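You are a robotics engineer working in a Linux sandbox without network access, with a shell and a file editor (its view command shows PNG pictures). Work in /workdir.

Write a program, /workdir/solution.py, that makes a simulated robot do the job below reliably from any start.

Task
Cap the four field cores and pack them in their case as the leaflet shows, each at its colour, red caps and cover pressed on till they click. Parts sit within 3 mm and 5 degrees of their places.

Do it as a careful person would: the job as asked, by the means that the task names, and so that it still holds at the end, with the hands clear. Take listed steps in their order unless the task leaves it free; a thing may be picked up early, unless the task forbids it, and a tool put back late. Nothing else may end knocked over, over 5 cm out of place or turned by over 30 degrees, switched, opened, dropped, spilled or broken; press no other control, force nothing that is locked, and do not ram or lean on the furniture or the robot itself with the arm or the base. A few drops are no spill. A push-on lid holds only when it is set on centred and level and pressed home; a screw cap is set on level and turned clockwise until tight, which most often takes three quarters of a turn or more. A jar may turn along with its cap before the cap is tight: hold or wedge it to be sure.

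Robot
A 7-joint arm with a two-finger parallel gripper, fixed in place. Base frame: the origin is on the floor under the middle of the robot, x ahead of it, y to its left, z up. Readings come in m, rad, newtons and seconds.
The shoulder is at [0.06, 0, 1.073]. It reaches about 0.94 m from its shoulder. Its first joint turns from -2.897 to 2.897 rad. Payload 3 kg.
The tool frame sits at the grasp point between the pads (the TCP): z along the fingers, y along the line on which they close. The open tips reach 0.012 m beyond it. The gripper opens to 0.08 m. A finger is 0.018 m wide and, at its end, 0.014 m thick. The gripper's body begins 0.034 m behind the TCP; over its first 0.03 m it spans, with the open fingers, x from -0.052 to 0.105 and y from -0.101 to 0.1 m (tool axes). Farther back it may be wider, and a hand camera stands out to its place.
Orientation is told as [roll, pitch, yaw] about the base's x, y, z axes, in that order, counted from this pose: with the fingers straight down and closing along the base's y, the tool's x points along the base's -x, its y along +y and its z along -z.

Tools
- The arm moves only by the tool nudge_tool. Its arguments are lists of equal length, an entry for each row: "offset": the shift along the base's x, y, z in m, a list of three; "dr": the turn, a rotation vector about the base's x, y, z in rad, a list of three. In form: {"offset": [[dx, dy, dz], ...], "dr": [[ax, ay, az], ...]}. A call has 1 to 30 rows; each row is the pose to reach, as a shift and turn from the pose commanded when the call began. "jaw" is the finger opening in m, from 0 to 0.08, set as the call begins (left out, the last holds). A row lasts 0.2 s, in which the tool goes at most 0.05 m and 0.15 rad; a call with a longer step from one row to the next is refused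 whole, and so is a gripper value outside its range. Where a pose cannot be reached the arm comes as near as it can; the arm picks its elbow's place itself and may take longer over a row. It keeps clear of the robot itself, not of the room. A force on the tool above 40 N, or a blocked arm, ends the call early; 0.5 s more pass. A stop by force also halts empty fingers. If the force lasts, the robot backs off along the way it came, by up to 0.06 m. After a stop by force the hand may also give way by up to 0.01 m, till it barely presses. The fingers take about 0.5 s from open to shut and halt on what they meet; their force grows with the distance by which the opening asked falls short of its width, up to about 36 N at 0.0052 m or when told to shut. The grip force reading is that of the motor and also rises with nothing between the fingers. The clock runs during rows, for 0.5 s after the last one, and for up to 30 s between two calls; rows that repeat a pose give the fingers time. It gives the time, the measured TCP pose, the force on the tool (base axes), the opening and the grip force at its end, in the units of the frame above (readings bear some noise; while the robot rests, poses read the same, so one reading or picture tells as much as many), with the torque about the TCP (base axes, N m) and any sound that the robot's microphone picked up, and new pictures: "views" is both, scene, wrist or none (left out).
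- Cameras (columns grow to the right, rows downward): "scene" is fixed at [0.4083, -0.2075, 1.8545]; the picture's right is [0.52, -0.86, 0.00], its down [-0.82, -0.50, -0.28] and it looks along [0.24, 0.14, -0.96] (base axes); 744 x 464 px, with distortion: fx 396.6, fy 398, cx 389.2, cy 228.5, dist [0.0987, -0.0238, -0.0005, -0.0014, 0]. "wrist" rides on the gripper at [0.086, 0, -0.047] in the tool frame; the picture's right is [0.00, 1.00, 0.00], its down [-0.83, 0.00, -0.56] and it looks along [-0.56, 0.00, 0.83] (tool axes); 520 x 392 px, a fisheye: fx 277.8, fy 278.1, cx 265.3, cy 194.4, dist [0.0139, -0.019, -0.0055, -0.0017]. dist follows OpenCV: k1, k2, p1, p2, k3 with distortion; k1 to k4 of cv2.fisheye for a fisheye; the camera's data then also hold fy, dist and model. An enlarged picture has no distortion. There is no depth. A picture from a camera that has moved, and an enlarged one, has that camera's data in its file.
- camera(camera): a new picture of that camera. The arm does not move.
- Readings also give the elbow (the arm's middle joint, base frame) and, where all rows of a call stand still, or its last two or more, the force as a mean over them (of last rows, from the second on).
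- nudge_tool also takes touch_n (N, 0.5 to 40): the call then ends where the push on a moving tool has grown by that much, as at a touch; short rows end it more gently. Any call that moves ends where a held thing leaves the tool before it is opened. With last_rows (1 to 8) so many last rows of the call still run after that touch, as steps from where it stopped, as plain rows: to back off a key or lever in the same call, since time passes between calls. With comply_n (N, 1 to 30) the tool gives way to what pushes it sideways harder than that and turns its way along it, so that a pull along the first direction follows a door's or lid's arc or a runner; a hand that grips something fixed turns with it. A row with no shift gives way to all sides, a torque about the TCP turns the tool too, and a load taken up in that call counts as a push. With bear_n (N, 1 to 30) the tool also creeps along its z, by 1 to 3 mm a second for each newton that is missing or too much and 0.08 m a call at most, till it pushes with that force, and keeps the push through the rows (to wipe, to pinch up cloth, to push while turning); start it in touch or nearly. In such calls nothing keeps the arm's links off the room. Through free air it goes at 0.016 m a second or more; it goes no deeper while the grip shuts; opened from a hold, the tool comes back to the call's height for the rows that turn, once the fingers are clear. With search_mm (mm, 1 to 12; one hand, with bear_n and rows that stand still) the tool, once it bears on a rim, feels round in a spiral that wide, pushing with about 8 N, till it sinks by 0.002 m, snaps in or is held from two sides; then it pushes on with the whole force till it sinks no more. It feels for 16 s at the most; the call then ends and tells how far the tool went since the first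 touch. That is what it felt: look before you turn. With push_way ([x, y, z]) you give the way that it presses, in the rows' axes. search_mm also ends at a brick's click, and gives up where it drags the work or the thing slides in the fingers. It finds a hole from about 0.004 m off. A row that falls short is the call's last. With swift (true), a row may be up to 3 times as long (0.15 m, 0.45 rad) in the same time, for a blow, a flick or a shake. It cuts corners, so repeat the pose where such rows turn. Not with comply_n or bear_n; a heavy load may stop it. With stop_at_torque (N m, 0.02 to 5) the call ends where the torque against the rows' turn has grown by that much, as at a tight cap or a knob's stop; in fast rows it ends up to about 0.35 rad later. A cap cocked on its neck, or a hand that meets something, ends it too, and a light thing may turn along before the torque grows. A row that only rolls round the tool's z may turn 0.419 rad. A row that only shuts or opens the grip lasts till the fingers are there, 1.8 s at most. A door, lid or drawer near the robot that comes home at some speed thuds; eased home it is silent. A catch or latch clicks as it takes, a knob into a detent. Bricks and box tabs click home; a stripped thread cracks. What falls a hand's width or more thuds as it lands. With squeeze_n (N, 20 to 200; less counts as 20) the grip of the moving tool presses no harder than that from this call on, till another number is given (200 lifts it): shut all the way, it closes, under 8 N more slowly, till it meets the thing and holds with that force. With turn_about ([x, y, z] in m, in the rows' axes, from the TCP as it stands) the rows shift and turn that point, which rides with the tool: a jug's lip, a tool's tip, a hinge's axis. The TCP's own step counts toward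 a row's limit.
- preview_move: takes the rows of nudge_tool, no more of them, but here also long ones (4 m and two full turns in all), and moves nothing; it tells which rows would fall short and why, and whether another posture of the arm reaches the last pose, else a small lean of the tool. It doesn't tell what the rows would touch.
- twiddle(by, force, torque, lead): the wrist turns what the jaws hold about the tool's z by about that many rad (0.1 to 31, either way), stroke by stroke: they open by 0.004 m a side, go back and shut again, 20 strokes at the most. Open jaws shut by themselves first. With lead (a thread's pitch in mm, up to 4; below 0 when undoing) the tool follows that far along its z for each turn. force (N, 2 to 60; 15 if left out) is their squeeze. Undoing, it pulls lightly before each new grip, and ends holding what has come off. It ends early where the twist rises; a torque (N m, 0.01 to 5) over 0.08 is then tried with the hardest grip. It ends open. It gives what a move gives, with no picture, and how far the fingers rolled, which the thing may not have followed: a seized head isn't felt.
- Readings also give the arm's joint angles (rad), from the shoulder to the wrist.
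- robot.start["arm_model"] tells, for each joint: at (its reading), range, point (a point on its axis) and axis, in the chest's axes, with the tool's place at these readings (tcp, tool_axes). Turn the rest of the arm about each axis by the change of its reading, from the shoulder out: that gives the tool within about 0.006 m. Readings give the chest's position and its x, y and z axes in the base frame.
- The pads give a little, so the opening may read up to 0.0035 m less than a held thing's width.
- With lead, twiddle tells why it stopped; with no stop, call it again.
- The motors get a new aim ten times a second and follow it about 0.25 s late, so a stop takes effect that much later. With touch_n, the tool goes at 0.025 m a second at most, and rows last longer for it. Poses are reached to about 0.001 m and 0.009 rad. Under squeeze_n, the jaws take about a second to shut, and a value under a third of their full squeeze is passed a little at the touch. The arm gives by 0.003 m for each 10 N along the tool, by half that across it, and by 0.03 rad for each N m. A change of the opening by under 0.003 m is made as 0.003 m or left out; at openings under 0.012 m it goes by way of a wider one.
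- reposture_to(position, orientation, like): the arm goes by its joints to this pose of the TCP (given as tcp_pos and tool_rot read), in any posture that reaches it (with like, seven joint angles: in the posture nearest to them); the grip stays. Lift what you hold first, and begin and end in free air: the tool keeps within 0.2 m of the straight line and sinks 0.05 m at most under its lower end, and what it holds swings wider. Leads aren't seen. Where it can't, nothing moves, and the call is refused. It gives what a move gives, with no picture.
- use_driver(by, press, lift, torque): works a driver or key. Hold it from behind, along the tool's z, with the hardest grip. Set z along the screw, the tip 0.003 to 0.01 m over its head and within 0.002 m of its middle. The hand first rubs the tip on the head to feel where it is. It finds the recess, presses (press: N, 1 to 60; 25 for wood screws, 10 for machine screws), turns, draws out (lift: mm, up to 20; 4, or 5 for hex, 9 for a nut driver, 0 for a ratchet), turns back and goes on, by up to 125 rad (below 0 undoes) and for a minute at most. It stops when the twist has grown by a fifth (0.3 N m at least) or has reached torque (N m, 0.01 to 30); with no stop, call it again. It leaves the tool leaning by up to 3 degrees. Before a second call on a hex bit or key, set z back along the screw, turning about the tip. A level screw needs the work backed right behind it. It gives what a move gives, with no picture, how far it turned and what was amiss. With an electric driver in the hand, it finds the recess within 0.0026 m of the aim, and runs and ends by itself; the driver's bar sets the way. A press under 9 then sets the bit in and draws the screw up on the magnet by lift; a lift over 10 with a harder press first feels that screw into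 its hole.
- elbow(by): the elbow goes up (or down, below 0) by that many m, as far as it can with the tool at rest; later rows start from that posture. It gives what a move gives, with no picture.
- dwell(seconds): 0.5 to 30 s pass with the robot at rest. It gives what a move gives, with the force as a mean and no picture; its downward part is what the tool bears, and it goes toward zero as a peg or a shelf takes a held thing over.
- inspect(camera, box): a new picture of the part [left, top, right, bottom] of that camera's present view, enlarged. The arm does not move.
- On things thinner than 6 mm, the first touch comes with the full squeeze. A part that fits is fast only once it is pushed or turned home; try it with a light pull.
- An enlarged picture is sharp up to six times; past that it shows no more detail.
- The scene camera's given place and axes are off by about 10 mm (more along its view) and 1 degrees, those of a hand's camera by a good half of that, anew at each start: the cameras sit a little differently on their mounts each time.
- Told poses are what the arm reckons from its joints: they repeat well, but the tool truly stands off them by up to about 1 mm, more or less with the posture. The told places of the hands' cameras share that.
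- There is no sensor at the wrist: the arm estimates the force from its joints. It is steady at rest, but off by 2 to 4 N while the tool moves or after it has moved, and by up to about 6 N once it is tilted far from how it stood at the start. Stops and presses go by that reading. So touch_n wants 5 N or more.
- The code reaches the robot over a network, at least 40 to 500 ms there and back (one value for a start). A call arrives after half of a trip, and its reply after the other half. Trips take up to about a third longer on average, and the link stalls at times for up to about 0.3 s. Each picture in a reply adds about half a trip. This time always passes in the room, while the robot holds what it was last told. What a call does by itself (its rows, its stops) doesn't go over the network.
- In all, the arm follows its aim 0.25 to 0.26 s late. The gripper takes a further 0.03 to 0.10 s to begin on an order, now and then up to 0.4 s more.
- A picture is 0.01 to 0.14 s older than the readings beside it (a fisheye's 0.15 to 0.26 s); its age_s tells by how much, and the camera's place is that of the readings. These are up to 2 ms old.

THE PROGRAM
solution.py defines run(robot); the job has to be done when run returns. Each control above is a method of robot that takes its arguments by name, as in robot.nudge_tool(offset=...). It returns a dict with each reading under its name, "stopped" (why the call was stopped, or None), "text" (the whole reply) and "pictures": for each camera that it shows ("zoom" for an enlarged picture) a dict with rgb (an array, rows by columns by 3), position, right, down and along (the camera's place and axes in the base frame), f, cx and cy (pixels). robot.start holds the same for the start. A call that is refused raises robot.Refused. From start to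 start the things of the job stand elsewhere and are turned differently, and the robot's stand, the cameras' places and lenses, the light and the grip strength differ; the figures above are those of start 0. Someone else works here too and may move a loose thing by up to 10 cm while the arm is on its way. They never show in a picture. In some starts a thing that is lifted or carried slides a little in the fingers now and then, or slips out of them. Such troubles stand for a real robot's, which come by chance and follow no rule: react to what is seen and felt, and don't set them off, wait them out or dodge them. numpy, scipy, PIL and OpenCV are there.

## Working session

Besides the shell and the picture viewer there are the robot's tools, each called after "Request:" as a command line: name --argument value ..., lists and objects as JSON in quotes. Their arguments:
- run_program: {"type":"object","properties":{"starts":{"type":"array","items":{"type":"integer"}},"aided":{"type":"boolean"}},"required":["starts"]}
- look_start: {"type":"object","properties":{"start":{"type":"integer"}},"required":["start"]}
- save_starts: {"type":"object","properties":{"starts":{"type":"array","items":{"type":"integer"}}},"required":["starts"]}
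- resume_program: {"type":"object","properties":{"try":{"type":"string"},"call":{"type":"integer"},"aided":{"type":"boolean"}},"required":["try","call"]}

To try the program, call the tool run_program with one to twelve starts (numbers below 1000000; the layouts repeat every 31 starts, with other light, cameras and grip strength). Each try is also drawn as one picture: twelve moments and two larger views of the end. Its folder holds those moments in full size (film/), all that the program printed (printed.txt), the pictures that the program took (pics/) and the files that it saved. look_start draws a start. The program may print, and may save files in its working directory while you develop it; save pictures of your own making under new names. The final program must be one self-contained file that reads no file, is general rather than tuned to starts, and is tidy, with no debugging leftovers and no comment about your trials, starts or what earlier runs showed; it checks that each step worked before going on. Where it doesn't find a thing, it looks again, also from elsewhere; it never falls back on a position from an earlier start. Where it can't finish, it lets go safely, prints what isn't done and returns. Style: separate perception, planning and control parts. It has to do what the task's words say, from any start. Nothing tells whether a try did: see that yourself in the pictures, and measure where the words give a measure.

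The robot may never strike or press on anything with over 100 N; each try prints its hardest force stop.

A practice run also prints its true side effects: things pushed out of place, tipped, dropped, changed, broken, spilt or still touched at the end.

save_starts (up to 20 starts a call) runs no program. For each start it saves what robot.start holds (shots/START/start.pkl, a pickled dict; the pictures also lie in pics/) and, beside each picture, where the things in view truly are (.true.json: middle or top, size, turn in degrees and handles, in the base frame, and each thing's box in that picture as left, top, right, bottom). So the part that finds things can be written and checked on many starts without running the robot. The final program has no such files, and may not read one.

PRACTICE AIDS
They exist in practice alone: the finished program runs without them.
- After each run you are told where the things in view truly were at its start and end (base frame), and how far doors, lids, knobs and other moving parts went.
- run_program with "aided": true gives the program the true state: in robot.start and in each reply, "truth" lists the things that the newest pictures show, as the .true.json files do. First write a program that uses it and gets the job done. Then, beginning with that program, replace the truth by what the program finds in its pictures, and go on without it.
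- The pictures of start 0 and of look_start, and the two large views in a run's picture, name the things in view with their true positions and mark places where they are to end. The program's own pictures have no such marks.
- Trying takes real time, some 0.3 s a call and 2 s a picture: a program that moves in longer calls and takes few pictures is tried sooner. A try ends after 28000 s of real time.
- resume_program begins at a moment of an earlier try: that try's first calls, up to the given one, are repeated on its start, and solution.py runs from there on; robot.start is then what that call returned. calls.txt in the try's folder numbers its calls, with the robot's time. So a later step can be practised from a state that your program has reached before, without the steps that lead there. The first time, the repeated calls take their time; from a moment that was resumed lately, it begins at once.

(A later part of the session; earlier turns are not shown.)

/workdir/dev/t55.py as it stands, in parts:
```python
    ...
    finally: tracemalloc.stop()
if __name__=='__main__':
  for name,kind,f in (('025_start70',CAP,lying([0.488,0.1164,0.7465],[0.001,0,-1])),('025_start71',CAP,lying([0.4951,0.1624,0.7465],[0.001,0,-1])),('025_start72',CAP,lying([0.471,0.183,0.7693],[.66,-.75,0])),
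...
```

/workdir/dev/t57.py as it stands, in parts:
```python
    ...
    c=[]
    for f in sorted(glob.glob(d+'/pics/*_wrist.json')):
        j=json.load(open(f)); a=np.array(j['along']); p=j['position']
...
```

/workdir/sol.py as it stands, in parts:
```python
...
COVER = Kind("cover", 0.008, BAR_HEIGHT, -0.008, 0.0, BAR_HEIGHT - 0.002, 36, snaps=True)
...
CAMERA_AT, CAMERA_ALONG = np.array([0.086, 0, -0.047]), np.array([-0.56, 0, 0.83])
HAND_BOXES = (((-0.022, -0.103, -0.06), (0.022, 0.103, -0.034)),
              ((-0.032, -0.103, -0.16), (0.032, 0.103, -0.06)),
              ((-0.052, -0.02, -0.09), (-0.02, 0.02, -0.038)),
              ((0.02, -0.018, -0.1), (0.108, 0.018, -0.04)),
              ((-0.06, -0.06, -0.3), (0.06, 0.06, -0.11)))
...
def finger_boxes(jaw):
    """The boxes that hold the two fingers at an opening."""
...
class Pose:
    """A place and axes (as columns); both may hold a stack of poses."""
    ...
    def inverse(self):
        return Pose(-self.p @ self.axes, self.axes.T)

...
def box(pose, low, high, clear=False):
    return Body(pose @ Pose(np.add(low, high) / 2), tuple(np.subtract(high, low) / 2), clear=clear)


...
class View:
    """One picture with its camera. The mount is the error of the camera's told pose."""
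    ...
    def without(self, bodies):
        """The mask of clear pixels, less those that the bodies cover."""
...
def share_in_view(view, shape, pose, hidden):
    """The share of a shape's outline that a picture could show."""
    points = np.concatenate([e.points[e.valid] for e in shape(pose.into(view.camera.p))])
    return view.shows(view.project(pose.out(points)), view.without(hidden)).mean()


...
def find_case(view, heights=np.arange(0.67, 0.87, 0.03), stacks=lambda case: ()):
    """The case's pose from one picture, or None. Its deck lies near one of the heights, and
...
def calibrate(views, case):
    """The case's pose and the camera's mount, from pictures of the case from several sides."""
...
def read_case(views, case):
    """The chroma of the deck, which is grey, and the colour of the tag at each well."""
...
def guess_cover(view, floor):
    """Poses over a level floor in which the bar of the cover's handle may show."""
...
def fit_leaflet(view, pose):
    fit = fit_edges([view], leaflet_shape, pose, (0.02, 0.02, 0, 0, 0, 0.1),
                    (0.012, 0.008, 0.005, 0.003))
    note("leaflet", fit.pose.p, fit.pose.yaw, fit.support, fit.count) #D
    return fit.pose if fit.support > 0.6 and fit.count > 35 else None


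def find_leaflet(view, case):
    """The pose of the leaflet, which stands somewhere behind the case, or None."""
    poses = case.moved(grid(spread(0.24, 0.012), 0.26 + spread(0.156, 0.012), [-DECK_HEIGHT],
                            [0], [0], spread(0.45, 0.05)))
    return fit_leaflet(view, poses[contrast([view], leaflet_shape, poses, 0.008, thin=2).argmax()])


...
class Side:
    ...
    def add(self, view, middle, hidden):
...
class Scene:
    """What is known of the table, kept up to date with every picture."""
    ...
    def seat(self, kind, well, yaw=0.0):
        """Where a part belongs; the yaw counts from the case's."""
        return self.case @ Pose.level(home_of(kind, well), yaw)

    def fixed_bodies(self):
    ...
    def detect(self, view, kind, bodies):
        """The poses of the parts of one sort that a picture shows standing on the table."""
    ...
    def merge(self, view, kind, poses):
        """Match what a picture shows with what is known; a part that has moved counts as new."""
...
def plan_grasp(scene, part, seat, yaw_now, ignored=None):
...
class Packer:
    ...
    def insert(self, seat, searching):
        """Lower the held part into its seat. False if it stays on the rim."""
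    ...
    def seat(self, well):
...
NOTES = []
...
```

View /tmp/m.png

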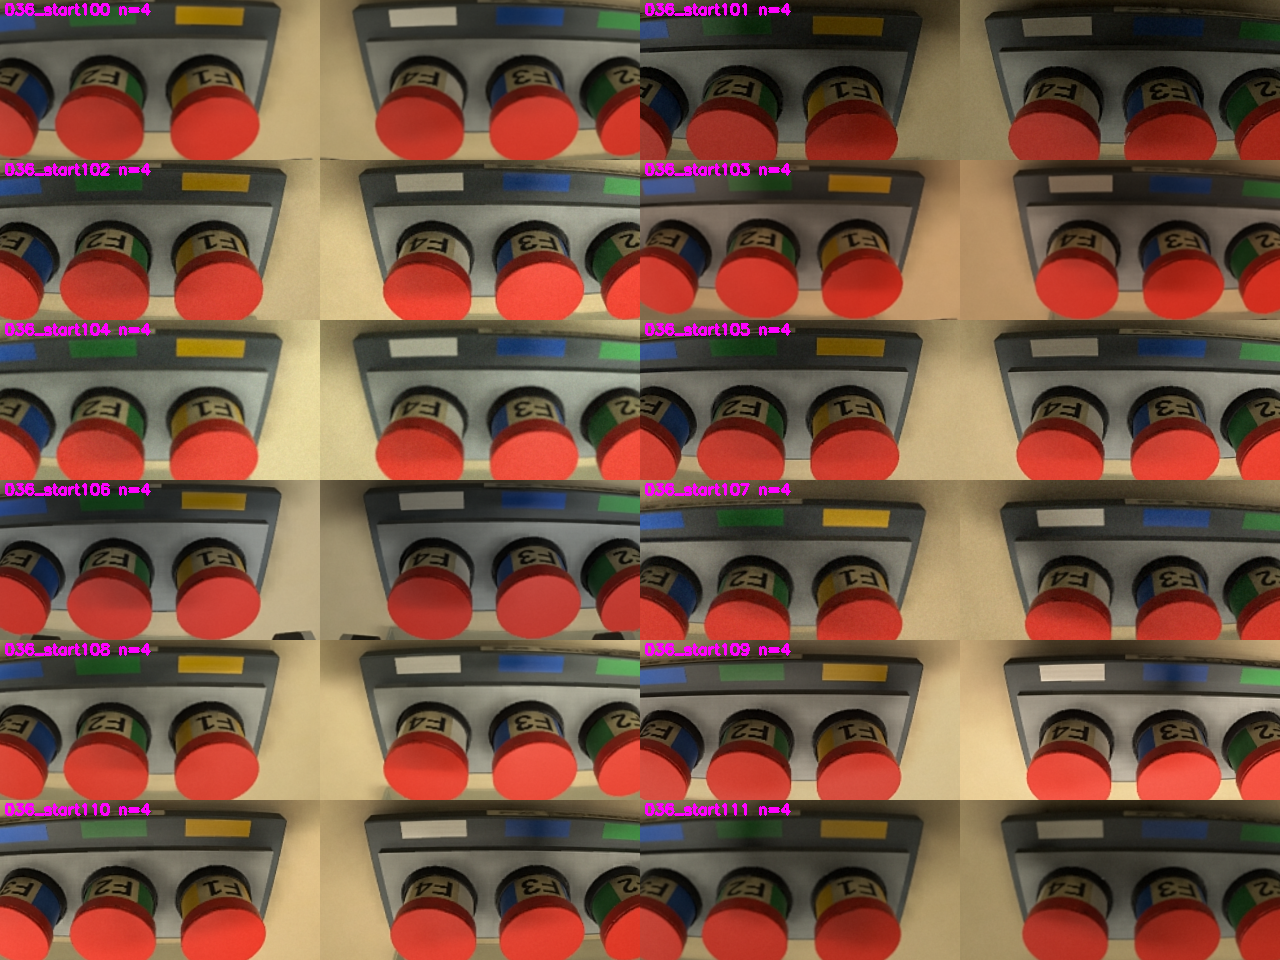

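Request:
run_program --starts '[112,113,114,115,116,117,118,119,120]' --aided false

```text
start 112: the program ran to its end; ended at 553 s after 318 calls; force stops 0; side effects: none; picture: runs/037_start112/film.png
truly, at the start (base frame, m): foot cap middle [0.51, 0.271, 0.748], turned -50.0 degrees; field core middle [0.405, 0.284, 0.765], turned -124.0 degrees; foot cap middle [0.516, 0.393, 0.748], turned 75.0 degrees; field core middle [0.435, -0.146, 0.765], turned -55.0 degrees; foot cap middle [0.61, 0.292, 0.748], turned -160.0 degrees; field core middle [0.446, -0.241, 0.765], turned -149.0 degrees; foot cap middle [0.719, 0.414, 0.748], turned 153.0 degrees; field core middle [0.436, 0.17, 0.765], turned -107.0 degrees; top cap middle [0.547, -0.189, 0.746], turned -4.0 degrees; top cap middle [0.481, -0.337, 0.746], turned 8.0 degrees; top cap middle [0.682, -0.225, 0.746], turned -5.0 degrees; top cap middle [0.666, -0.377, 0.746], turned 142.0 degrees; case cover middle [0.689, 0.049, 0.786], turned -90.0 degrees; core case middle [0.549, 0.03, 0.752], turned -90.0 degrees
truly, at the end (base frame, m): foot cap middle [0.555, -0.084, 0.764], turned -162.0 degrees; field core middle [0.555, 0.143, 0.784], turned -90.0 degrees; foot cap middle [0.556, -0.007, 0.764], turned 75.0 degrees; field core middle [0.555, 0.067, 0.784], turned -90.0 degrees; foot cap middle [0.555, 0.067, 0.764], turned -152.0 degrees; field core middle [0.556, -0.007, 0.784], turned -90.0 degrees; foot cap middle [0.555, 0.143, 0.764], turned 161.0 degrees; field core middle [0.556, -0.085, 0.784], turned -90.0 degrees; top cap middle [0.556, -0.085, 0.806], turned 13.0 degrees; top cap middle [0.556, -0.007, 0.806], turned 15.0 degrees; top cap middle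 [0.555, 0.067, 0.806], turned -5.0 degrees; top cap middle [0.555, 0.143, 0.806], turned 143.0 degrees; case cover middle [0.555, 0.03, 0.803], turned -90.0 degrees; core case middle [0.549, 0.03, 0.752], turned -90.0 degrees; leaflet middle [0.869, 0.038, 0.873], turned -84.0 degrees
The case is packed.

start 113: the program ran to its end; ended at 589 s after 342 calls; force stops 0; side effects: none; picture: runs/037_start113/film.png
truly, at the start (base frame, m): foot cap middle [0.327, 0.545, 0.748], turned 48.0 degrees; field core middle [0.206, 0.502, 0.765], turned 78.0 degrees; foot cap middle [0.186, 0.602, 0.748], turned -51.0 degrees; field core middle [0.573, 0.094, 0.765], turned -88.0 degrees; foot cap middle [0.441, 0.651, 0.748], turned 32.0 degrees; field core middle [0.731, -0.01, 0.765], turned 122.0 degrees; foot cap middle [0.286, 0.637, 0.748], turned -56.0 degrees; field core middle [0.348, 0.307, 0.765], turned 83.0 degrees; top cap middle [0.62, 0.166, 0.746], turned 45.0 degrees; top cap middle [0.725, 0.12, 0.746], turned 73.0 degrees; top cap middle [0.687, 0.247, 0.746], turned -55.0 degrees; top cap middle [0.75, 0.315, 0.746], turned 41.0 degrees; case cover middle [0.565, 0.471, 0.786], turned -45.0 degrees; core case middle [0.473, 0.374, 0.752], turned -45.0 degrees
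truly, at the end (base frame, m): foot cap middle [0.558, 0.298, 0.764], turned 33.0 degrees; field core middle [0.396, 0.46, 0.784], turned -44.0 degrees; foot cap middle [0.505, 0.352, 0.764], turned -59.0 degrees; field core middle [0.45, 0.406, 0.784], turned -45.0 degrees; foot cap middle [0.396, 0.46, 0.764], turned -156.0 degrees; field core middle [0.505, 0.352, 0.784], turned -46.0 degrees; foot cap middle [0.45, 0.406, 0.764], turned -55.0 degrees; field core middle [0.559, 0.298, 0.784], turned -44.0 degrees; top cap middle [0.559, 0.298, 0.806], turned 127.0 degrees; top cap middle [0.45, 0.406, 0.806], turned 74.0 degrees; top cap middle [0.505, 0.352, 0.806], turned -25.0 degrees; top cap middle [0.396, 0.46, 0.806], turned 41.0 degrees; case cover middle [0.477, 0.378, 0.803], turned -45.0 degrees; core case middle [0.473, 0.374, 0.752], turned -45.0 degrees; leaflet middle [0.782, 0.578, 0.873], turned -42.0 degrees
The case is packed.

start 114: the program ran to its end; ended at 571 s after 331 calls; force stops 0; side effects: none; picture: runs/037_start114/film.png
truly, at the start (base frame, m): foot cap middle [0.251, 0.498, 0.748], turned -35.0 degrees; field core middle [0.059, 0.501, 0.765], turned 12.0 degrees; foot cap middle [0.146, 0.571, 0.748], turned 27.0 degrees; field core middle [0.499, 0.105, 0.765], turned -174.0 degrees; foot cap middle [0.354, 0.602, 0.748], turned -25.0 degrees; field core middle [0.627, -0.027, 0.765], turned 132.0 degrees; foot cap middle [0.292, 0.698, 0.748], turned -28.0 degrees; field core middle [0.179, 0.442, 0.765], turned -133.0 degrees; top cap middle [0.577, 0.148, 0.746], turned 50.0 degrees; top cap middle [0.654, 0.097, 0.746], turned 19.0 degrees; top cap middle [0.715, 0.28, 0.746], turned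 18.0 degrees; top cap middle [0.821, 0.222, 0.746], turned 179.0 degrees; case cover middle [0.542, 0.45, 0.786], turned -42.0 degrees; core case middle [0.438, 0.339, 0.752], turned -45.0 degrees
truly, at the end (base frame, m): field core middle [0.362, 0.423, 0.784], turned -45.0 degrees; foot cap middle [0.468, 0.316, 0.764], turned 87.0 degrees; field core middle [0.416, 0.371, 0.784], turned -45.0 degrees; foot cap middle [0.416, 0.371, 0.764], turned 118.0 degrees; field core middle [0.467, 0.316, 0.784], turned -46.0 degrees; foot cap middle [0.362, 0.423, 0.764], turned -28.0 degrees; top cap middle [0.523, 0.263, 0.806], turned 87.0 degrees; top cap middle [0.467, 0.316, 0.806], turned 20.0 degrees; top cap middle [0.416, 0.371, 0.806], turned 26.0 degrees; top cap middle [0.362, 0.423, 0.806], turned 171.0 degrees; case cover middle [0.442, 0.343, 0.803], turned -45.0 degrees; core case middle [0.438, 0.339, 0.752], turned -45.0 degrees; leaflet middle [0.692, 0.59, 0.873], turned -50.0 degrees
The case is packed.

start 115: the program ran to its end; ended at 538 s after 331 calls; force stops 0; side effects: none; picture: runs/037_start115/film.png
truly, at the start (base frame, m): foot cap middle [0.367, 0.442, 0.748], turned -62.0 degrees; field core middle [0.255, 0.487, 0.765], turned -17.0 degrees; foot cap middle [0.326, 0.545, 0.748], turned -27.0 degrees; field core middle [0.488, 0.181, 0.765], turned -115.0 degrees; foot cap middle [0.43, 0.594, 0.748], turned 130.0 degrees; field core middle [0.65, 0.023, 0.765], turned 107.0 degrees; foot cap middle [0.397, 0.72, 0.748], turned -172.0 degrees; field core middle [0.315, 0.36, 0.765], turned -43.0 degrees; top cap middle [0.734, 0.086, 0.746], turned -99.0 degrees; top cap middle [0.799,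 -0.08, 0.746], turned 124.0 degrees; top cap middle [0.8, 0.175, 0.746], turned 103.0 degrees; top cap middle [0.88, 0.053, 0.746], turned 47.0 degrees; case cover middle [0.641, 0.418, 0.786], turned -47.0 degrees; core case middle [0.544, 0.303, 0.752], turned -45.0 degrees
truly, at the end (base frame, m): foot cap middle [0.629, 0.228, 0.764], turned -32.0 degrees; field core middle [0.469, 0.389, 0.784], turned -46.0 degrees; foot cap middle [0.576, 0.281, 0.764], turned -65.0 degrees; field core middle [0.522, 0.335, 0.784], turned -45.0 degrees; foot cap middle [0.522, 0.335, 0.764], turned 161.0 degrees; field core middle [0.576, 0.281, 0.784], turned -45.0 degrees; foot cap middle [0.468, 0.389, 0.764], turned -172.0 degrees; field core middle [0.629, 0.228, 0.784], turned -46.0 degrees; top cap middle [0.629, 0.228, 0.806], turned -10.0 degrees; top cap middle [0.576, 0.281, 0.806], turned 124.0 degrees; top cap middle [0.522, 0.335, 0.806], turned 103.0 degrees; top cap middle [0.469, 0.389, 0.806], turned 16.0 degrees; case cover middle [0.548, 0.308, 0.803], turned -45.0 degrees; core case middle [0.544, 0.303, 0.752], turned -45.0 degrees; leaflet middle [0.846, 0.501, 0.873], turned -38.0 degrees
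The case is packed.

start 116: the program ran to its end; ended at 663 s after 347 calls; force stops 0; side effects: none; picture: runs/037_start116/film.png
truly, at the start (base frame, m): foot cap middle [0.378, 0.591, 0.748], turned -49.0 degrees; field core middle [0.274, 0.637, 0.765], turned -51.0 degrees; foot cap middle [0.204, 0.732, 0.748], turned -176.0 degrees; field core middle [0.578, 0.255, 0.765], turned -51.0 degrees; foot cap middle [0.434, 0.664, 0.748], turned -55.0 degrees; field core middle [0.65, 0.175, 0.765], turned -78.0 degrees; foot cap middle [0.345, 0.716, 0.748], turned -130.0 degrees; field core middle [0.3, 0.552, 0.765], turned -63.0 degrees; top cap middle [0.687, 0.268, 0.746], turned 67.0 degrees; top cap middle [0.771, 0.204, 0.746], turned 12.0 degrees; top cap middle [0.8, 0.324, 0.746], turned 36.0 degrees; top cap middle [0.92, 0.184, 0.746], turned -159.0 degrees; case cover middle [0.636, 0.547, 0.786], turned -48.0 degrees
truly, at the end (base frame, m): foot cap middle [0.629, 0.369, 0.764], turned -78.0 degrees; field core middle [0.468, 0.531, 0.784], turned -45.0 degrees; foot cap middle [0.575, 0.423, 0.764], turned 162.0 degrees; field core middle [0.521, 0.475, 0.784], turned -45.0 degrees; foot cap middle [0.521, 0.475, 0.764], turned -40.0 degrees; field core middle [0.576, 0.423, 0.784], turned -45.0 degrees; foot cap middle [0.468, 0.531, 0.764], turned -92.0 degrees; field core middle [0.629, 0.37, 0.784], turned -46.0 degrees; top cap middle [0.629, 0.37, 0.806], turned 104.0 degrees; top cap middle [0.576, 0.423, 0.806], turned 6.0 degrees; top cap middle [0.521, 0.475, 0.806], turned 103.0 degrees; top cap middle [0.468, 0.531, 0.806], turned 149.0 degrees; case cover middle [0.636, 0.547, 0.786], turned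 -48.0 degrees; core case middle [0.544, 0.445, 0.752], turned -45.0 degrees; leaflet middle [0.819, 0.692, 0.873], turned -47.0 degrees
Trying again: there is no room to take a cover.
Trying again: there is no room to take a cover.
Trying again: there is no room to take a cover.
Trying again: there is no room to take a cover.
Trying again: there is no room to take a cover.
Trying again: there is no room to take a cover.
Trying again: there is no room to take a cover.
Trying again: there is no room to take a cover.
Trying again: there is no room to take a cover.
Trying again: there is no room to take a cover.
Trying again: there is no room to take a cover.
Stopped: there is no room to take a cover. Not done: cover.

start 117: the program ran to its end; ended at 558 s after 343 calls; force stops 0; side effects: none; picture: runs/037_start117/film.png
truly, at the start (base frame, m): foot cap middle [0.222, 0.567, 0.748], turned -123.0 degrees; field core middle [0.091, 0.597, 0.765], turned -16.0 degrees; foot cap middle [0.169, 0.644, 0.748], turned -115.0 degrees; field core middle [0.474, 0.191, 0.765], turned -85.0 degrees; foot cap middle [0.384, 0.627, 0.748], turned -58.0 degrees; field core middle [0.583, 0.089, 0.765], turned 134.0 degrees; foot cap middle [0.261, 0.685, 0.748], turned -30.0 degrees; field core middle [0.262, 0.426, 0.765], turned -150.0 degrees; top cap middle [0.648, 0.219, 0.746], turned 66.0 degrees; top cap middle [0.703, 0.126, 0.746], turned 138.0 degrees; top cap middle [0.733, 0.292, 0.746], turned 63.0 degrees; top cap middle [0.844, 0.225, 0.746], turned 29.0 degrees; case cover middle [0.558, 0.493, 0.786], turned -48.0 degrees; core case middle [0.473, 0.374, 0.752], turned -45.0 degrees; leaflet middle [0.644, 0.665, 0.873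], turned -45.0 degrees
truly, at the end (base frame, m): foot cap middle [0.559, 0.297, 0.764], turned -160.0 degrees; field core middle [0.397, 0.459, 0.784], turned -46.0 degrees; foot cap middle [0.505, 0.352, 0.764], turned 174.0 degrees; field core middle [0.451, 0.406, 0.784], turned -46.0 degrees; foot cap middle [0.451, 0.405, 0.764], turned 77.0 degrees; field core middle [0.505, 0.352, 0.784], turned -44.0 degrees; foot cap middle [0.397, 0.459, 0.764], turned -31.0 degrees; field core middle [0.559, 0.297, 0.784], turned -44.0 degrees; top cap middle [0.559, 0.297, 0.806], turned 112.0 degrees; top cap middle [0.505, 0.352, 0.806], turned 137.0 degrees; top cap middle [0.451, 0.406, 0.806], turned 62.0 degrees; top cap middle [0.397, 0.459, 0.806], turned -25.0 degrees; case cover middle [0.477, 0.378, 0.803], turned -45.0 degrees; core case middle [0.473, 0.374, 0.752], turned -45.0 degrees; leaflet middle [0.644, 0.665, 0.873], turned -45.0 degrees
Trying again: a foot cap is not where it was.
The case is packed.

start 118: the program ran to its end; ended at 573 s after 321 calls; force stops 0; side effects: none; picture: runs/037_start118/film.png
truly, at the start (base frame, m): foot cap middle [0.296, 0.443, 0.748], turned 132.0 degrees; field core middle [0.146, 0.403, 0.765], turned 78.0 degrees; foot cap middle [0.168, 0.551, 0.748], turned -150.0 degrees; field core middle [0.539, -0.016, 0.765], turned 53.0 degrees; foot cap middle [0.381, 0.536, 0.748], turned 21.0 degrees; field core middle [0.591, -0.072, 0.765], turned -52.0 degrees; foot cap middle [0.367, 0.667, 0.748], turned 150.0 degrees; field core middle [0.228, 0.307, 0.765], turned 86.0 degrees; top cap middle [0.567, 0.077, 0.746], turned 41.0 degrees; top cap middle [0.676,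 -0.107, 0.746], turned 37.0 degrees; top cap middle [0.768, 0.219, 0.746], turned 29.0 degrees; top cap middle [0.732, 0.109, 0.746], turned 25.0 degrees; case cover middle [0.583, 0.344, 0.786], turned -48.0 degrees; core case middle [0.438, 0.268, 0.752], turned -45.0 degrees
truly, at the end (base frame, m): foot cap middle [0.523, 0.192, 0.764], turned 104.0 degrees; field core middle [0.362, 0.353, 0.784], turned -45.0 degrees; foot cap middle [0.469, 0.245, 0.764], turned -153.0 degrees; field core middle [0.416, 0.3, 0.784], turned -45.0 degrees; foot cap middle [0.416, 0.3, 0.764], turned 58.0 degrees; field core middle [0.469, 0.245, 0.784], turned -47.0 degrees; foot cap middle [0.362, 0.353, 0.764], turned 143.0 degrees; field core middle [0.523, 0.192, 0.784], turned -45.0 degrees; top cap middle [0.523, 0.192, 0.806], turned 86.0 degrees; top cap middle [0.469, 0.245, 0.806], turned 36.0 degrees; top cap middle [0.362, 0.353, 0.806], turned -24.0 degrees; top cap middle [0.416, 0.3, 0.806], turned 25.0 degrees; case cover middle [0.442, 0.272, 0.803], turned -45.0 degrees; core case middle [0.438, 0.268, 0.752], turned -45.0 degrees; leaflet middle [0.679, 0.539, 0.873], turned -47.0 degrees
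Trying again: a foot cap is not where it was.
The case is packed.

start 119: the program ran to its end; ended at 753 s after 390 calls; force stops 0; side effects: none; picture: runs/037_start119/film.png
truly, at the start (base frame, m): foot cap middle [0.379, 0.547, 0.748], turned -82.0 degrees; field core middle [0.25, 0.573, 0.765], turned -103.0 degrees; foot cap middle [0.326, 0.653, 0.748], turned 103.0 degrees; field core middle [0.695, 0.127, 0.765], turned -30.0 degrees; foot cap middle [0.471, 0.642, 0.748], turned 73.0 degrees; field core middle [0.794, 0.048, 0.765], turned 147.0 degrees; foot cap middle [0.519, 0.741, 0.748], turned 30.0 degrees; field core middle [0.325, 0.449, 0.765], turned 31.0 degrees; top cap middle [0.613, 0.208, 0.746], turned 26.0 degrees; top cap middle [0.736, 0.232, 0.746], turned -132.0 degrees; top cap middle [0.842, 0.34, 0.746], turned 53.0 degrees; top cap middle [0.874, 0.129, 0.746], turned 153.0 degrees; case cover middle [0.683, 0.507, 0.786], turned -47.0 degrees
truly, at the end (base frame, m): foot cap middle [0.665, 0.334, 0.764], turned -142.0 degrees; field core middle [0.503, 0.496, 0.784], turned -46.0 degrees; foot cap middle [0.611, 0.388, 0.764], turned 66.0 degrees; field core middle [0.556, 0.441, 0.784], turned -45.0 degrees; foot cap middle [0.556, 0.441, 0.764], turned 96.0 degrees; field core middle [0.611, 0.388, 0.784], turned -46.0 degrees; foot cap middle [0.503, 0.496, 0.764], turned -45.0 degrees; field core middle [0.665, 0.334, 0.784], turned -44.0 degrees; top cap middle [0.665, 0.334, 0.806], turned 117.0 degrees; top cap middle [0.611, 0.388, 0.806], turned -132.0 degrees; top cap middle [0.503, 0.496, 0.806], turned -14.0 degrees; top cap middle [0.556, 0.441, 0.806], turned 100.0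 degrees; case cover middle [0.584, 0.414, 0.803], turned -45.0 degrees; core case middle [0.579, 0.41, 0.752], turned -45.0 degrees; leaflet middle [0.894, 0.587, 0.873], turned -37.0 degrees
The case is packed.

start 120: the program ran to its end; ended at 675 s after 354 calls; force stops 0; side effects: none; picture: runs/037_start120/film.png
truly, at the start (base frame, m): foot cap middle [0.258, 0.493, 0.748], turned -47.0 degrees; field core middle [0.177, 0.582, 0.765], turned 72.0 degrees; foot cap middle [0.311, 0.567, 0.748], turned -66.0 degrees; field core middle [0.612, 0.148, 0.765], turned -166.0 degrees; foot cap middle [0.48, 0.709, 0.748], turned 38.0 degrees; field core middle [0.76, 0.038, 0.765], turned -27.0 degrees; foot cap middle [0.234, 0.681, 0.748], turned -86.0 degrees; field core middle [0.347, 0.402, 0.765], turned -69.0 degrees; top cap middle [0.521, 0.213, 0.746], turned 50.0 degrees; top cap middle [0.718, 0.108, 0.746], turned 48.0 degrees; top cap middle [0.757, 0.255, 0.746], turned -60.0 degrees; top cap middle [0.812, 0.167, 0.746], turned 141.0 degrees; case cover middle [0.64, 0.488, 0.786], turned -49.0 degrees
truly, at the end (base frame, m): foot cap middle [0.593, 0.333, 0.764], turned -99.0 degrees; field core middle [0.432, 0.495, 0.784], turned -44.0 degrees; foot cap middle [0.54, 0.386, 0.764], turned -66.0 degrees; field core middle [0.487, 0.442, 0.784], turned -44.0 degrees; foot cap middle [0.432, 0.494, 0.764], turned 91.0 degrees; field core middle [0.54, 0.386, 0.784], turned -44.0 degrees; foot cap middle [0.486, 0.441, 0.764], turned -62.0 degrees; field core middle [0.593, 0.334, 0.784], turned -44.0 degrees; top cap middle [0.593, 0.334, 0.806], turned 141.0 degrees; top cap middle [0.54, 0.386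, 0.806], turned 48.0 degrees; top cap middle [0.487, 0.442, 0.806], turned -58.0 degrees; top cap middle [0.432, 0.495, 0.806], turned 142.0 degrees; case cover middle [0.513, 0.414, 0.803], turned -45.0 degrees; core case middle [0.509, 0.41, 0.752], turned -45.0 degrees; leaflet middle [0.807, 0.634, 0.873], turned -45.0 degrees
Trying again: a core is not where it was.
The case is packed.
```

View /workdir/runs/037_start116/film.png

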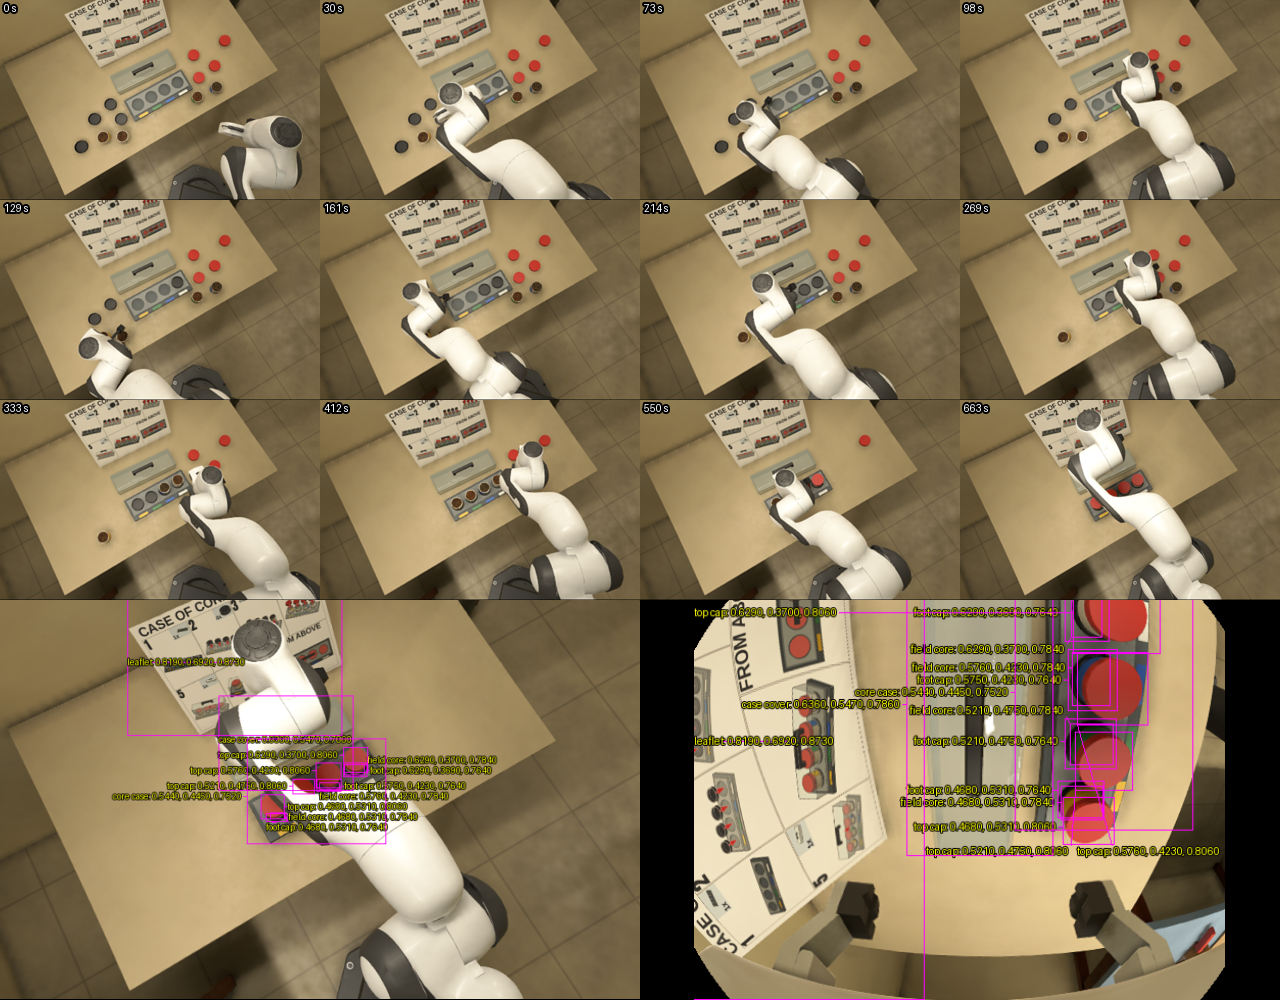

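```bash
cd /workdir; tail -32 runs/037_start116/calls.txt | cut -c1-150; ls runs/037_start116/pics | tail -32 | grep png | tr '\n' ' '; cat dev/tail.py dev/note.py dev/n.sh; head -c 700 runs/037_start116/pics/$(ls runs/037_start116/pics | grep json | tail -1)
```

```text
316 616.5 s nudge_tool
317 619.8 s nudge_tool
318 622.3 s nudge_tool
319 623.5 s nudge_tool
320 624.8 s nudge_tool
321 626.9 s nudge_tool
322 628.6 s nudge_tool
323 630.1 s nudge_tool
324 630.5 s inspect
325 632.0 s nudge_tool
326 636.7 s nudge_tool
327 637.1 s camera
328 640.1 s nudge_tool
329 640.5 s camera
330 642.6 s nudge_tool
331 647.1 s nudge_tool
332 647.4 s camera
333 649.0 s nudge_tool
334 651.2 s nudge_tool
335 651.6 s camera
336 652.4 s camera
337 653.2 s camera
338 654.0 s camera
339 654.9 s camera
340 655.7 s camera
341 656.5 s camera
342 657.3 s camera
343 658.0 s camera
344 658.8 s camera
345 659.6 s camera
346 660.3 s camera
347 663.0 s nudge_tool
369_zoom.png 372_wrist.png 374_wrist.png 378_wrist.png 381_wrist.png 382_wrist.png 383_wrist.png 384_wrist.png 385_wrist.png 386_wrist.png 387_wrist.png 388_wrist.png 389_wrist.png 390_wrist.png 391_wrist.png 392_wrist.png import pickle, time, traceback
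_run = run
class Spy:
    def __init__(s, r): s.r = r; s.start = r.start; s.Refused = r.Refused; s.log = []; s.n = 0; s.last = r.start
    def __getattr__(s, k):
        def f(**kw):
            x = getattr(s.r, k)(**kw); s.n += 1
            if 'tcp_pos' in x: s.last = x
            opts = {a: b for a, b in kw.items() if a not in ('offset', 'dr', 'camera', 'push_way')}
            if k == 'nudge_tool':
                note(f"#{s.n} t{x['time']:.0f}", len(kw['offset']), opts, '->', x['tcp_pos'], np.round(x['tool_rot'], 3), 'w', x['width'], 'F', np.round(x['wrist_force'], 0), 'q', np.round(x['joint angles'], 2), x.get('heard') or '', x['stopped'] or '', x.get('out of reach, approached as far as the arm can') or '')
            elif k in ('elbow', 'reposture_to'):
                note(f"#{s.n}", k, '->', x['tcp_pos'], np.round(x['tool_rot'], 3), 'q', np.round(x['joint angles'], 2), x['stopped'] or '')
            else:
                note(f"#{s.n}", k, 'pic', len(s.log), x.get('heard') or '')
            if x.get('pictures'):
                p = dict(list(x['pictures'].values())[0]); p['rgb'] = cv2.imencode('.png', p['rgb'])[1]
                s.log.append(dict(pic=p, hand=(ARMS[0].hand.p, ARMS[0].hand.axes), width=ARMS[0].width, mount=ARMS[0].mount, n=s.n, truth=x.get('truth')))
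            return x
        return f
ARMS = []
_init = Arm.__init__
def _spy_init(self, robot): _init(self, robot); ARMS[:] = [self]
Arm.__init__ = _spy_init
def run(robot):
    spy = Spy(robot); t0 = time.process_time()
    try: _run(spy)
    except Exception: note(traceback.format_exc()); print(traceback.format_exc()[-600:])
    note('cpu', time.process_time() - t0, 'MB', __import__('resource').getrusage(0).ru_maxrss >> 10)
    open('notes.txt', 'w').write('\n'.join(NOTES))
    pickle.dump(spy.log, open('log.pkl', 'wb'))
NOTES = []
def note(*args):
    NOTES.append(" ".join(np.array2string(np.asarray(a), precision=4, suppress_small=True, max_line_width=200) if isinstance(a, (np.ndarray, float, np.floating, list, tuple)) else str(a) for a in args))
#!/bin/bash
# n.sh RUN_start : the notes without detector chatter
grep -vE '^(confirm|face|leaflet) ' /workdir/runs/$1/notes.txt | sed 's/  */ /g; s/\[ /[/g; s/ \]/]/g' | cut -c1-${2:-230}
{"position": [0.6877, 0.4764, 0.9585], "right": [-0.7416, -0.6687, -0.0533], "down": [-0.5774, 0.596, 0.558], "along": [-0.3413, 0.4446, -0.8281], "f": 277.8, "cx": 265.3, "cy": 194.4, "fy": 278.1, "dist": [0.0139, -0.019, -0.0055, -0.0017], "model": "fisheye", "age_s": 0.171}
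```

```bash
cd /workdir && cp debug.py solution.py
```

```text
(no output)
```

Request:
run_program --starts '[116,121,122,123,124,125]' --aided true

```text
start 116: the program ran to its end; ended at 870 s after 405 calls; force stops 0; side effects: none; picture: runs/038_start116/film.png
truly, at the start (base frame, m): foot cap middle [0.378, 0.591, 0.748], turned -49.0 degrees; field core middle [0.274, 0.637, 0.765], turned -51.0 degrees; foot cap middle [0.204, 0.732, 0.748], turned -176.0 degrees; field core middle [0.578, 0.255, 0.765], turned -51.0 degrees; foot cap middle [0.434, 0.664, 0.748], turned -55.0 degrees; field core middle [0.65, 0.175, 0.765], turned -78.0 degrees; foot cap middle [0.345, 0.716, 0.748], turned -130.0 degrees; field core middle [0.3, 0.552, 0.765], turned -63.0 degrees; top cap middle [0.687, 0.268, 0.746], turned 67.0 degrees; top cap middle [0.771, 0.204, 0.746], turned 12.0 degrees; top cap middle [0.8, 0.324, 0.746], turned 36.0 degrees; top cap middle [0.92, 0.184, 0.746], turned -159.0 degrees; case cover middle [0.636, 0.547, 0.786], turned -48.0 degrees
truly, at the end (base frame, m): field core middle [0.469, 0.531, 0.784], turned -45.0 degrees; foot cap middle [0.576, 0.423, 0.764], turned 162.0 degrees; field core middle [0.521, 0.477, 0.784], turned -44.0 degrees; foot cap middle [0.522, 0.476, 0.764], turned -130.0 degrees; field core middle [0.576, 0.423, 0.784], turned -44.0 degrees; foot cap middle [0.469, 0.53, 0.764], turned 137.0 degrees; top cap middle [0.63, 0.37, 0.806], turned 104.0 degrees; top cap middle [0.576, 0.423, 0.806], turned 6.0 degrees; top cap middle [0.521, 0.477, 0.806], turned -12.0 degrees; top cap middle [0.469, 0.531, 0.806], turned 149.0 degrees; case cover middle [0.548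, 0.449, 0.803], turned 135.0 degrees; core case middle [0.544, 0.445, 0.752], turned -45.0 degrees; leaflet middle [0.819, 0.692, 0.873], turned -47.0 degrees
Trying again: a foot cap slipped out of the fingers.
Trying again: a foot cap slipped out of the fingers.
Trying again: a red cap slipped out of the fingers.
Trying again: a cover slipped out of the fingers.
The case is packed.

start 121: the program ran to its end; ended at 594 s after 356 calls; force stops 0; side effects: none; picture: runs/038_start121/film.png
truly, at the start (base frame, m): foot cap middle [0.274, 0.424, 0.748], turned -67.0 degrees; field core middle [0.159, 0.397, 0.765], turned 24.0 degrees; foot cap middle [0.148, 0.545, 0.748], turned 28.0 degrees; field core middle [0.474, 0.12, 0.765], turned -122.0 degrees; foot cap middle [0.344, 0.508, 0.748], turned 151.0 degrees; field core middle [0.607, -0.003, 0.765], turned -122.0 degrees; foot cap middle [0.274, 0.622, 0.748], turned -160.0 degrees; field core middle [0.296, 0.284, 0.765], turned -136.0 degrees; top cap middle [0.643, 0.151, 0.746], turned 44.0 degrees; top cap middle [0.68, 0.076, 0.746], turned 45.0 degrees; top cap middle [0.704, 0.245, 0.746], turned -134.0 degrees; top cap middle [0.814, 0.198, 0.746], turned 107.0 degrees; case cover middle [0.572, 0.41, 0.786], turned -47.0 degrees; core case middle [0.473, 0.303, 0.752], turned -45.0 degrees
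truly, at the end (base frame, m): field core middle [0.397, 0.388, 0.784], turned -45.0 degrees; foot cap middle [0.505, 0.281, 0.764], turned 26.0 degrees; field core middle [0.45, 0.335, 0.784], turned -44.0 degrees; foot cap middle [0.45, 0.335, 0.764], turned 151.0 degrees; field core middle [0.505, 0.281, 0.784], turned -44.0 degrees; foot cap middle [0.396, 0.388, 0.764], turned -167.0 degrees; top cap middle [0.559, 0.227, 0.806], turned 82.0 degrees; top cap middle [0.505, 0.281, 0.806], turned 53.0 degrees; top cap middle [0.45, 0.335, 0.806], turned -134.0 degrees; top cap middle [0.397, 0.388, 0.806], turned 107.0 degrees; case cover middle [0.477, 0.308, 0.803], turned -45.0 degrees; core case middle [0.473, 0.303, 0.752], turned -45.0 degrees; leaflet middle [0.634, 0.632, 0.873], turned -45.0 degrees
Trying again: a red cap slipped out of the fingers.
The case is packed.

start 122: the program ran to its end; ended at 721 s after 358 calls; force stops 0; side effects: none; picture: runs/038_start122/film.png
truly, at the start (base frame, m): foot cap middle [0.361, 0.46, 0.748], turned -44.0 degrees; field core middle [0.289, 0.512, 0.765], turned -95.0 degrees; foot cap middle [0.444, 0.66, 0.748], turned 48.0 degrees; field core middle [0.61, 0.049, 0.765], turned -20.0 degrees; foot cap middle [0.441, 0.545, 0.748], turned -31.0 degrees; field core middle [0.733, -0.031, 0.765], turned -39.0 degrees; foot cap middle [0.331, 0.608, 0.748], turned -67.0 degrees; field core middle [0.341, 0.356, 0.765], turned -37.0 degrees; top cap middle [0.717, 0.098, 0.746], turned 43.0 degrees; top cap middle [0.836, -0.003, 0.746], turned -45.0 degrees; top cap middle [0.787, 0.176, 0.746], turned 41.0 degrees; top cap middle [0.916, 0.2, 0.746], turned -58.0 degrees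; case cover middle [0.63, 0.423, 0.786], turned -48.0 degrees; core case middle [0.544, 0.303, 0.752], turned -45.0 degrees
truly, at the end (base frame, m): field core middle [0.468, 0.39, 0.784], turned -46.0 degrees; foot cap middle [0.468, 0.389, 0.764], turned 41.0 degrees; field core middle [0.522, 0.335, 0.784], turned -45.0 degrees; foot cap middle [0.575, 0.281, 0.764], turned 44.0 degrees; field core middle [0.575, 0.281, 0.784], turned -45.0 degrees; foot cap middle [0.521, 0.335, 0.764], turned -44.0 degrees; top cap middle [0.629, 0.228, 0.806], turned 119.0 degrees; top cap middle [0.522, 0.335, 0.806], turned -45.0 degrees; top cap middle [0.575, 0.281, 0.806], turned 41.0 degrees; top cap middle [0.468, 0.39, 0.806], turned -119.0 degrees; case cover middle [0.548, 0.308, 0.803], turned -45.0 degrees; core case middle [0.544, 0.304, 0.752], turned -45.0 degrees; leaflet middle [0.774, 0.55, 0.873], turned -49.0 degrees
Trying again: a foot cap slipped out of the fingers.
The case is packed.

start 123: the program ran to its end; ended at 644 s after 393 calls; force stops 0; side effects: none; picture: runs/038_start123/film.png
truly, at the start (base frame, m): foot cap middle [0.353, 0.578, 0.748], turned -27.0 degrees; field core middle [0.188, 0.667, 0.765], turned -114.0 degrees; foot cap middle [0.305, 0.706, 0.748], turned -75.0 degrees; field core middle [0.662, 0.184, 0.765], turned -88.0 degrees; foot cap middle [0.444, 0.683, 0.748], turned -74.0 degrees; field core middle [0.804, 0.118, 0.765], turned 91.0 degrees; foot cap middle [0.411, 0.811, 0.748], turned -138.0 degrees; field core middle [0.331, 0.456, 0.765], turned 114.0 degrees; top cap middle [0.704, 0.29, 0.746], turned -40.0 degrees; top cap middle [0.769, 0.229, 0.746], turned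 39.0 degrees; top cap middle [0.824, 0.373, 0.746], turned -139.0 degrees; top cap middle [0.885, 0.265, 0.746], turned 54.0 degrees; case cover middle [0.654, 0.535, 0.786], turned -51.0 degrees
truly, at the end (base frame, m): foot cap middle [0.629, 0.369, 0.764], turned -34.0 degrees; field core middle [0.468, 0.53, 0.784], turned -45.0 degrees; foot cap middle [0.576, 0.423, 0.764], turned -83.0 degrees; field core middle [0.522, 0.477, 0.784], turned -45.0 degrees; foot cap middle [0.522, 0.477, 0.764], turned -50.0 degrees; foot cap middle [0.468, 0.53, 0.764], turned 109.0 degrees; top cap middle [0.63, 0.37, 0.806], turned -16.0 degrees; top cap middle [0.576, 0.423, 0.806], turned 47.0 degrees; top cap middle [0.522, 0.477, 0.806], turned 162.0 degrees; top cap middle [0.468, 0.53, 0.806], turned 2.0 degrees; case cover middle [0.548, 0.449, 0.803], turned -45.0 degrees; core case middle [0.544, 0.445, 0.752], turned -45.0 degrees; leaflet middle [0.74, 0.746, 0.873], turned -40.0 degrees
Trying again: a core is not where it was.
The case is packed.

start 124: the program ran to its end; ended at 705 s after 355 calls; force stops 0; side effects: none; picture: runs/038_start124/film.png
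truly, at the start (base frame, m): foot cap middle [0.636, 0.27, 0.748], turned 54.0 degrees; field core middle [0.493, 0.338, 0.765], turned 28.0 degrees; foot cap middle [0.591, 0.377, 0.748], turned 29.0 degrees; field core middle [0.535, -0.21, 0.765], turned -133.0 degrees; foot cap middle [0.791, 0.239, 0.748], turned -110.0 degrees; field core middle [0.498, -0.364, 0.765], turned -119.0 degrees; foot cap middle [0.876, 0.332, 0.748], turned -29.0 degrees; field core middle [0.536, 0.227, 0.765], turned 66.0 degrees; top cap middle [0.633, -0.245, 0.746], turned 30.0 degrees; top cap middle [0.647, -0.424, 0.746], turned -52.0 degrees; top cap middle [0.813, -0.242, 0.746], turned -81.0 degrees; top cap middle [0.79, -0.386, 0.746], turned 70.0 degrees; case cover middle [0.779, 0.001, 0.786], turned -91.0 degrees; core case middle [0.649, -0.02, 0.752], turned -90.0 degrees
truly, at the end (base frame, m): field core middle [0.655, 0.095, 0.784], turned -90.0 degrees; foot cap middle [0.656, -0.058, 0.764], turned 50.0 degrees; field core middle [0.657, 0.018, 0.784], turned -91.0 degrees; foot cap middle [0.656, 0.018, 0.764], turned 47.0 degrees; field core middle [0.656, -0.058, 0.784], turned -91.0 degrees; foot cap middle [0.655, 0.095, 0.764], turned -134.0 degrees; top cap middle [0.656, -0.133, 0.806], turned -180.0 degrees; top cap middle [0.656, -0.058, 0.806], turned -53.0 degrees; top cap middle [0.657, 0.018, 0.806], turned -81.0 degrees; top cap middle [0.655, 0.095, 0.806], turned 11.0 degrees; case cover middle [0.655, -0.02, 0.803], turned -90.0 degrees; core case middle [0.649, -0.02, 0.752], turned -90.0 degrees; leaflet middle [1.008, 0.004, 0.873], turned -89.0 degrees
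The case is packed.

start 125: the program ran to its end; ended at 738 s after 390 calls; force stops 0; side effects: none; picture: runs/038_start125/film.png
truly, at the start (base frame, m): foot cap middle [0.212, 0.437, 0.748], turned -151.0 degrees; field core middle [0.093, 0.512, 0.765], turned -28.0 degrees; foot cap middle [0.158, 0.588, 0.748], turned 38.0 degrees; field core middle [0.408, 0.179, 0.765], turned -111.0 degrees; foot cap middle [0.327, 0.582, 0.748], turned -128.0 degrees; field core middle [0.509, 0.098, 0.765], turned -172.0 degrees; foot cap middle [0.276, 0.702, 0.748], turned 104.0 degrees; field core middle [0.255, 0.341, 0.765], turned -95.0 degrees; top cap middle [0.577, 0.167, 0.746], turned 53.0 degrees; top cap middle [0.791, 0.081, 0.746], turned -77.0 degrees; top cap middle [0.647, 0.218, 0.746], turned 41.0 degrees; top cap middle [0.65, 0.098, 0.746], turned 121.0 degrees; case cover middle [0.55, 0.423, 0.786], turned -43.0 degrees; core case middle [0.438, 0.339, 0.752], turned -45.0 degrees; leaflet middle [0.703, 0.51, 0.873], turned -45.0 degrees
truly, at the end (base frame, m): foot cap middle [0.523, 0.262, 0.764], turned -169.0 degrees; field core middle [0.362, 0.424, 0.784], turned -45.0 degrees; foot cap middle [0.469, 0.316, 0.764], turned 76.0 degrees; field core middle [0.416, 0.37, 0.784], turned -45.0 degrees; foot cap middle [0.362, 0.423, 0.764], turned -69.0 degrees; field core middle [0.47, 0.316, 0.784], turned -43.0 degrees; foot cap middle [0.416, 0.37, 0.764], turned 126.0 degrees; field core middle [0.523, 0.263, 0.784], turned -45.0 degrees; top cap middle [0.523, 0.263, 0.806], turned -158.0 degrees; top cap middle [0.362, 0.424, 0.806], turned -69.0 degrees; top cap middle [0.416, 0.37, 0.806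], turned 33.0 degrees; top cap middle [0.47, 0.316, 0.806], turned 122.0 degrees; case cover middle [0.442, 0.343, 0.803], turned -45.0 degrees; core case middle [0.438, 0.339, 0.752], turned -45.0 degrees; leaflet middle [0.703, 0.51, 0.873], turned -45.0 degrees
Trying again: a foot cap has moved.
Trying again: a core slipped out of the fingers.
Trying again: a core slipped out of the fingers.
The case is packed.
```

```bash
cd /workdir && cp final.py solution.py && cd dev && cat > t58.py <<'EOF'
import sys,glob,json,os,numpy as np,cv2
sys.path.insert(0,'/workdir')
import sol; from sol import *
def load(d):
    out=[]
    for f in sorted(glob.glob(d+'/pics/*_wrist.json')):
        j=json.load(open(f)); j['rgb']=cv2.imread(f[:-4]+'png')[...,::-1].copy(); j['name']=os.path.basename(f)[:3]; out.append(j)
    return out
def view(j,mount,width=0.08):
    v=View(j,mount); v.name=j['name']
    cam_axes=np.column_stack([[0,1,0],[-0.83,0,-0.56],[-0.56,0,0.83]]); u,_,vt=np.linalg.svd(cam_axes)
    hand=v.told@Pose(CAMERA_AT,u@vt).inverse()
    v.clear=v.without([box(hand,np.subtract(l,0.001),np.add(h,0.001)) for l,h in (*finger_boxes(width),HAND_BOXES[0])])
    v.hand=hand
    return v
def setup(P):
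    P=[p for p in P if p['name']!='000']
    i=0
    while not find_case(view(P[i],np.zeros(6))): i+=1
    views=[view(p,np.zeros(6)) for p in P[i+1:i+10]]
    fit=calibrate(views,find_case(views[0]))
    scene=Scene(fit.pose,*read_case(views,fit.pose))
    return scene,fit.mount,P[i+1:]
if __name__=='__main__':
    scene,mount,P=setup(load(sys.argv[1]))
    last=None
    for p in P:
        v=view(p,mount); sol.NOTES.clear()
        sh=scene.leaflet and share_in_view(v,leaflet_shape,scene.leaflet,())
        if not scene.leaflet or (sh>0.6 and not fit_leaflet(v,scene.leaflet)):
            scene.leaflet=find_leaflet(v,scene.case) or scene.leaflet
        if len(sol.NOTES)>1 or scene.leaflet is not last: print(p['name'],sh and round(sh,2),sol.NOTES, scene.leaflet is not last)
        last=scene.leaflet
    print(scene.leaflet.p,scene.leaflet.yaw)
    c=guess_cover(v,scene.table); print([(x.p,x.yaw) for x in c])
    scene.merge(v,COVER,scene.detect(v,COVER,scene.fixed_bodies())); print([(x.pose.p,x.pose.yaw) for x in scene.loose])
    print(plan_grasp(scene,scene.loose[0],scene.seat(COVER,None),2.3))
EOF
python t58.py ../runs/037_start116
```

```text
017 None ['leaflet [0.6814 0.5413 0.7401] -0.8375 0.6579 38'] True
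027 0.79 ['leaflet [0.6829 0.5427 0.7401] -0.8346 0.2182 55', 'leaflet [0.476  0.6805 0.7401] -0.4714 0. 34'] False
[0.68138596 0.54131734 0.74008471] -0.8374710614004472
[(array([0.63579541, 0.54939733, 0.82608471]), np.float64(2.303834612631654)), (array([0.41979541, 0.44739733, 0.82608471]), np.float64(2.6179938779909473)), (array([0.73779541, 0.62439733, 0.82608471]), np.float64(2.0943951023921614)), (array([0.58479541, 0.51639733, 0.82608471]), np.float64(2.303834612631654)), (array([0.57279541, 0.48639733, 0.82608471]), np.float64(2.303834612631654))]
[(array([0.63538457, 0.5468138 , 0.82608471]), np.float64(2.30688958243163))]
Grasp(stance=array([ 0.63206337,  0.54303263,  0.82571903,  0.03356989, -0.03705486,
        2.30688958]), room=np.float64(-0.0019510489324048898), direct=False, rest=None)
```

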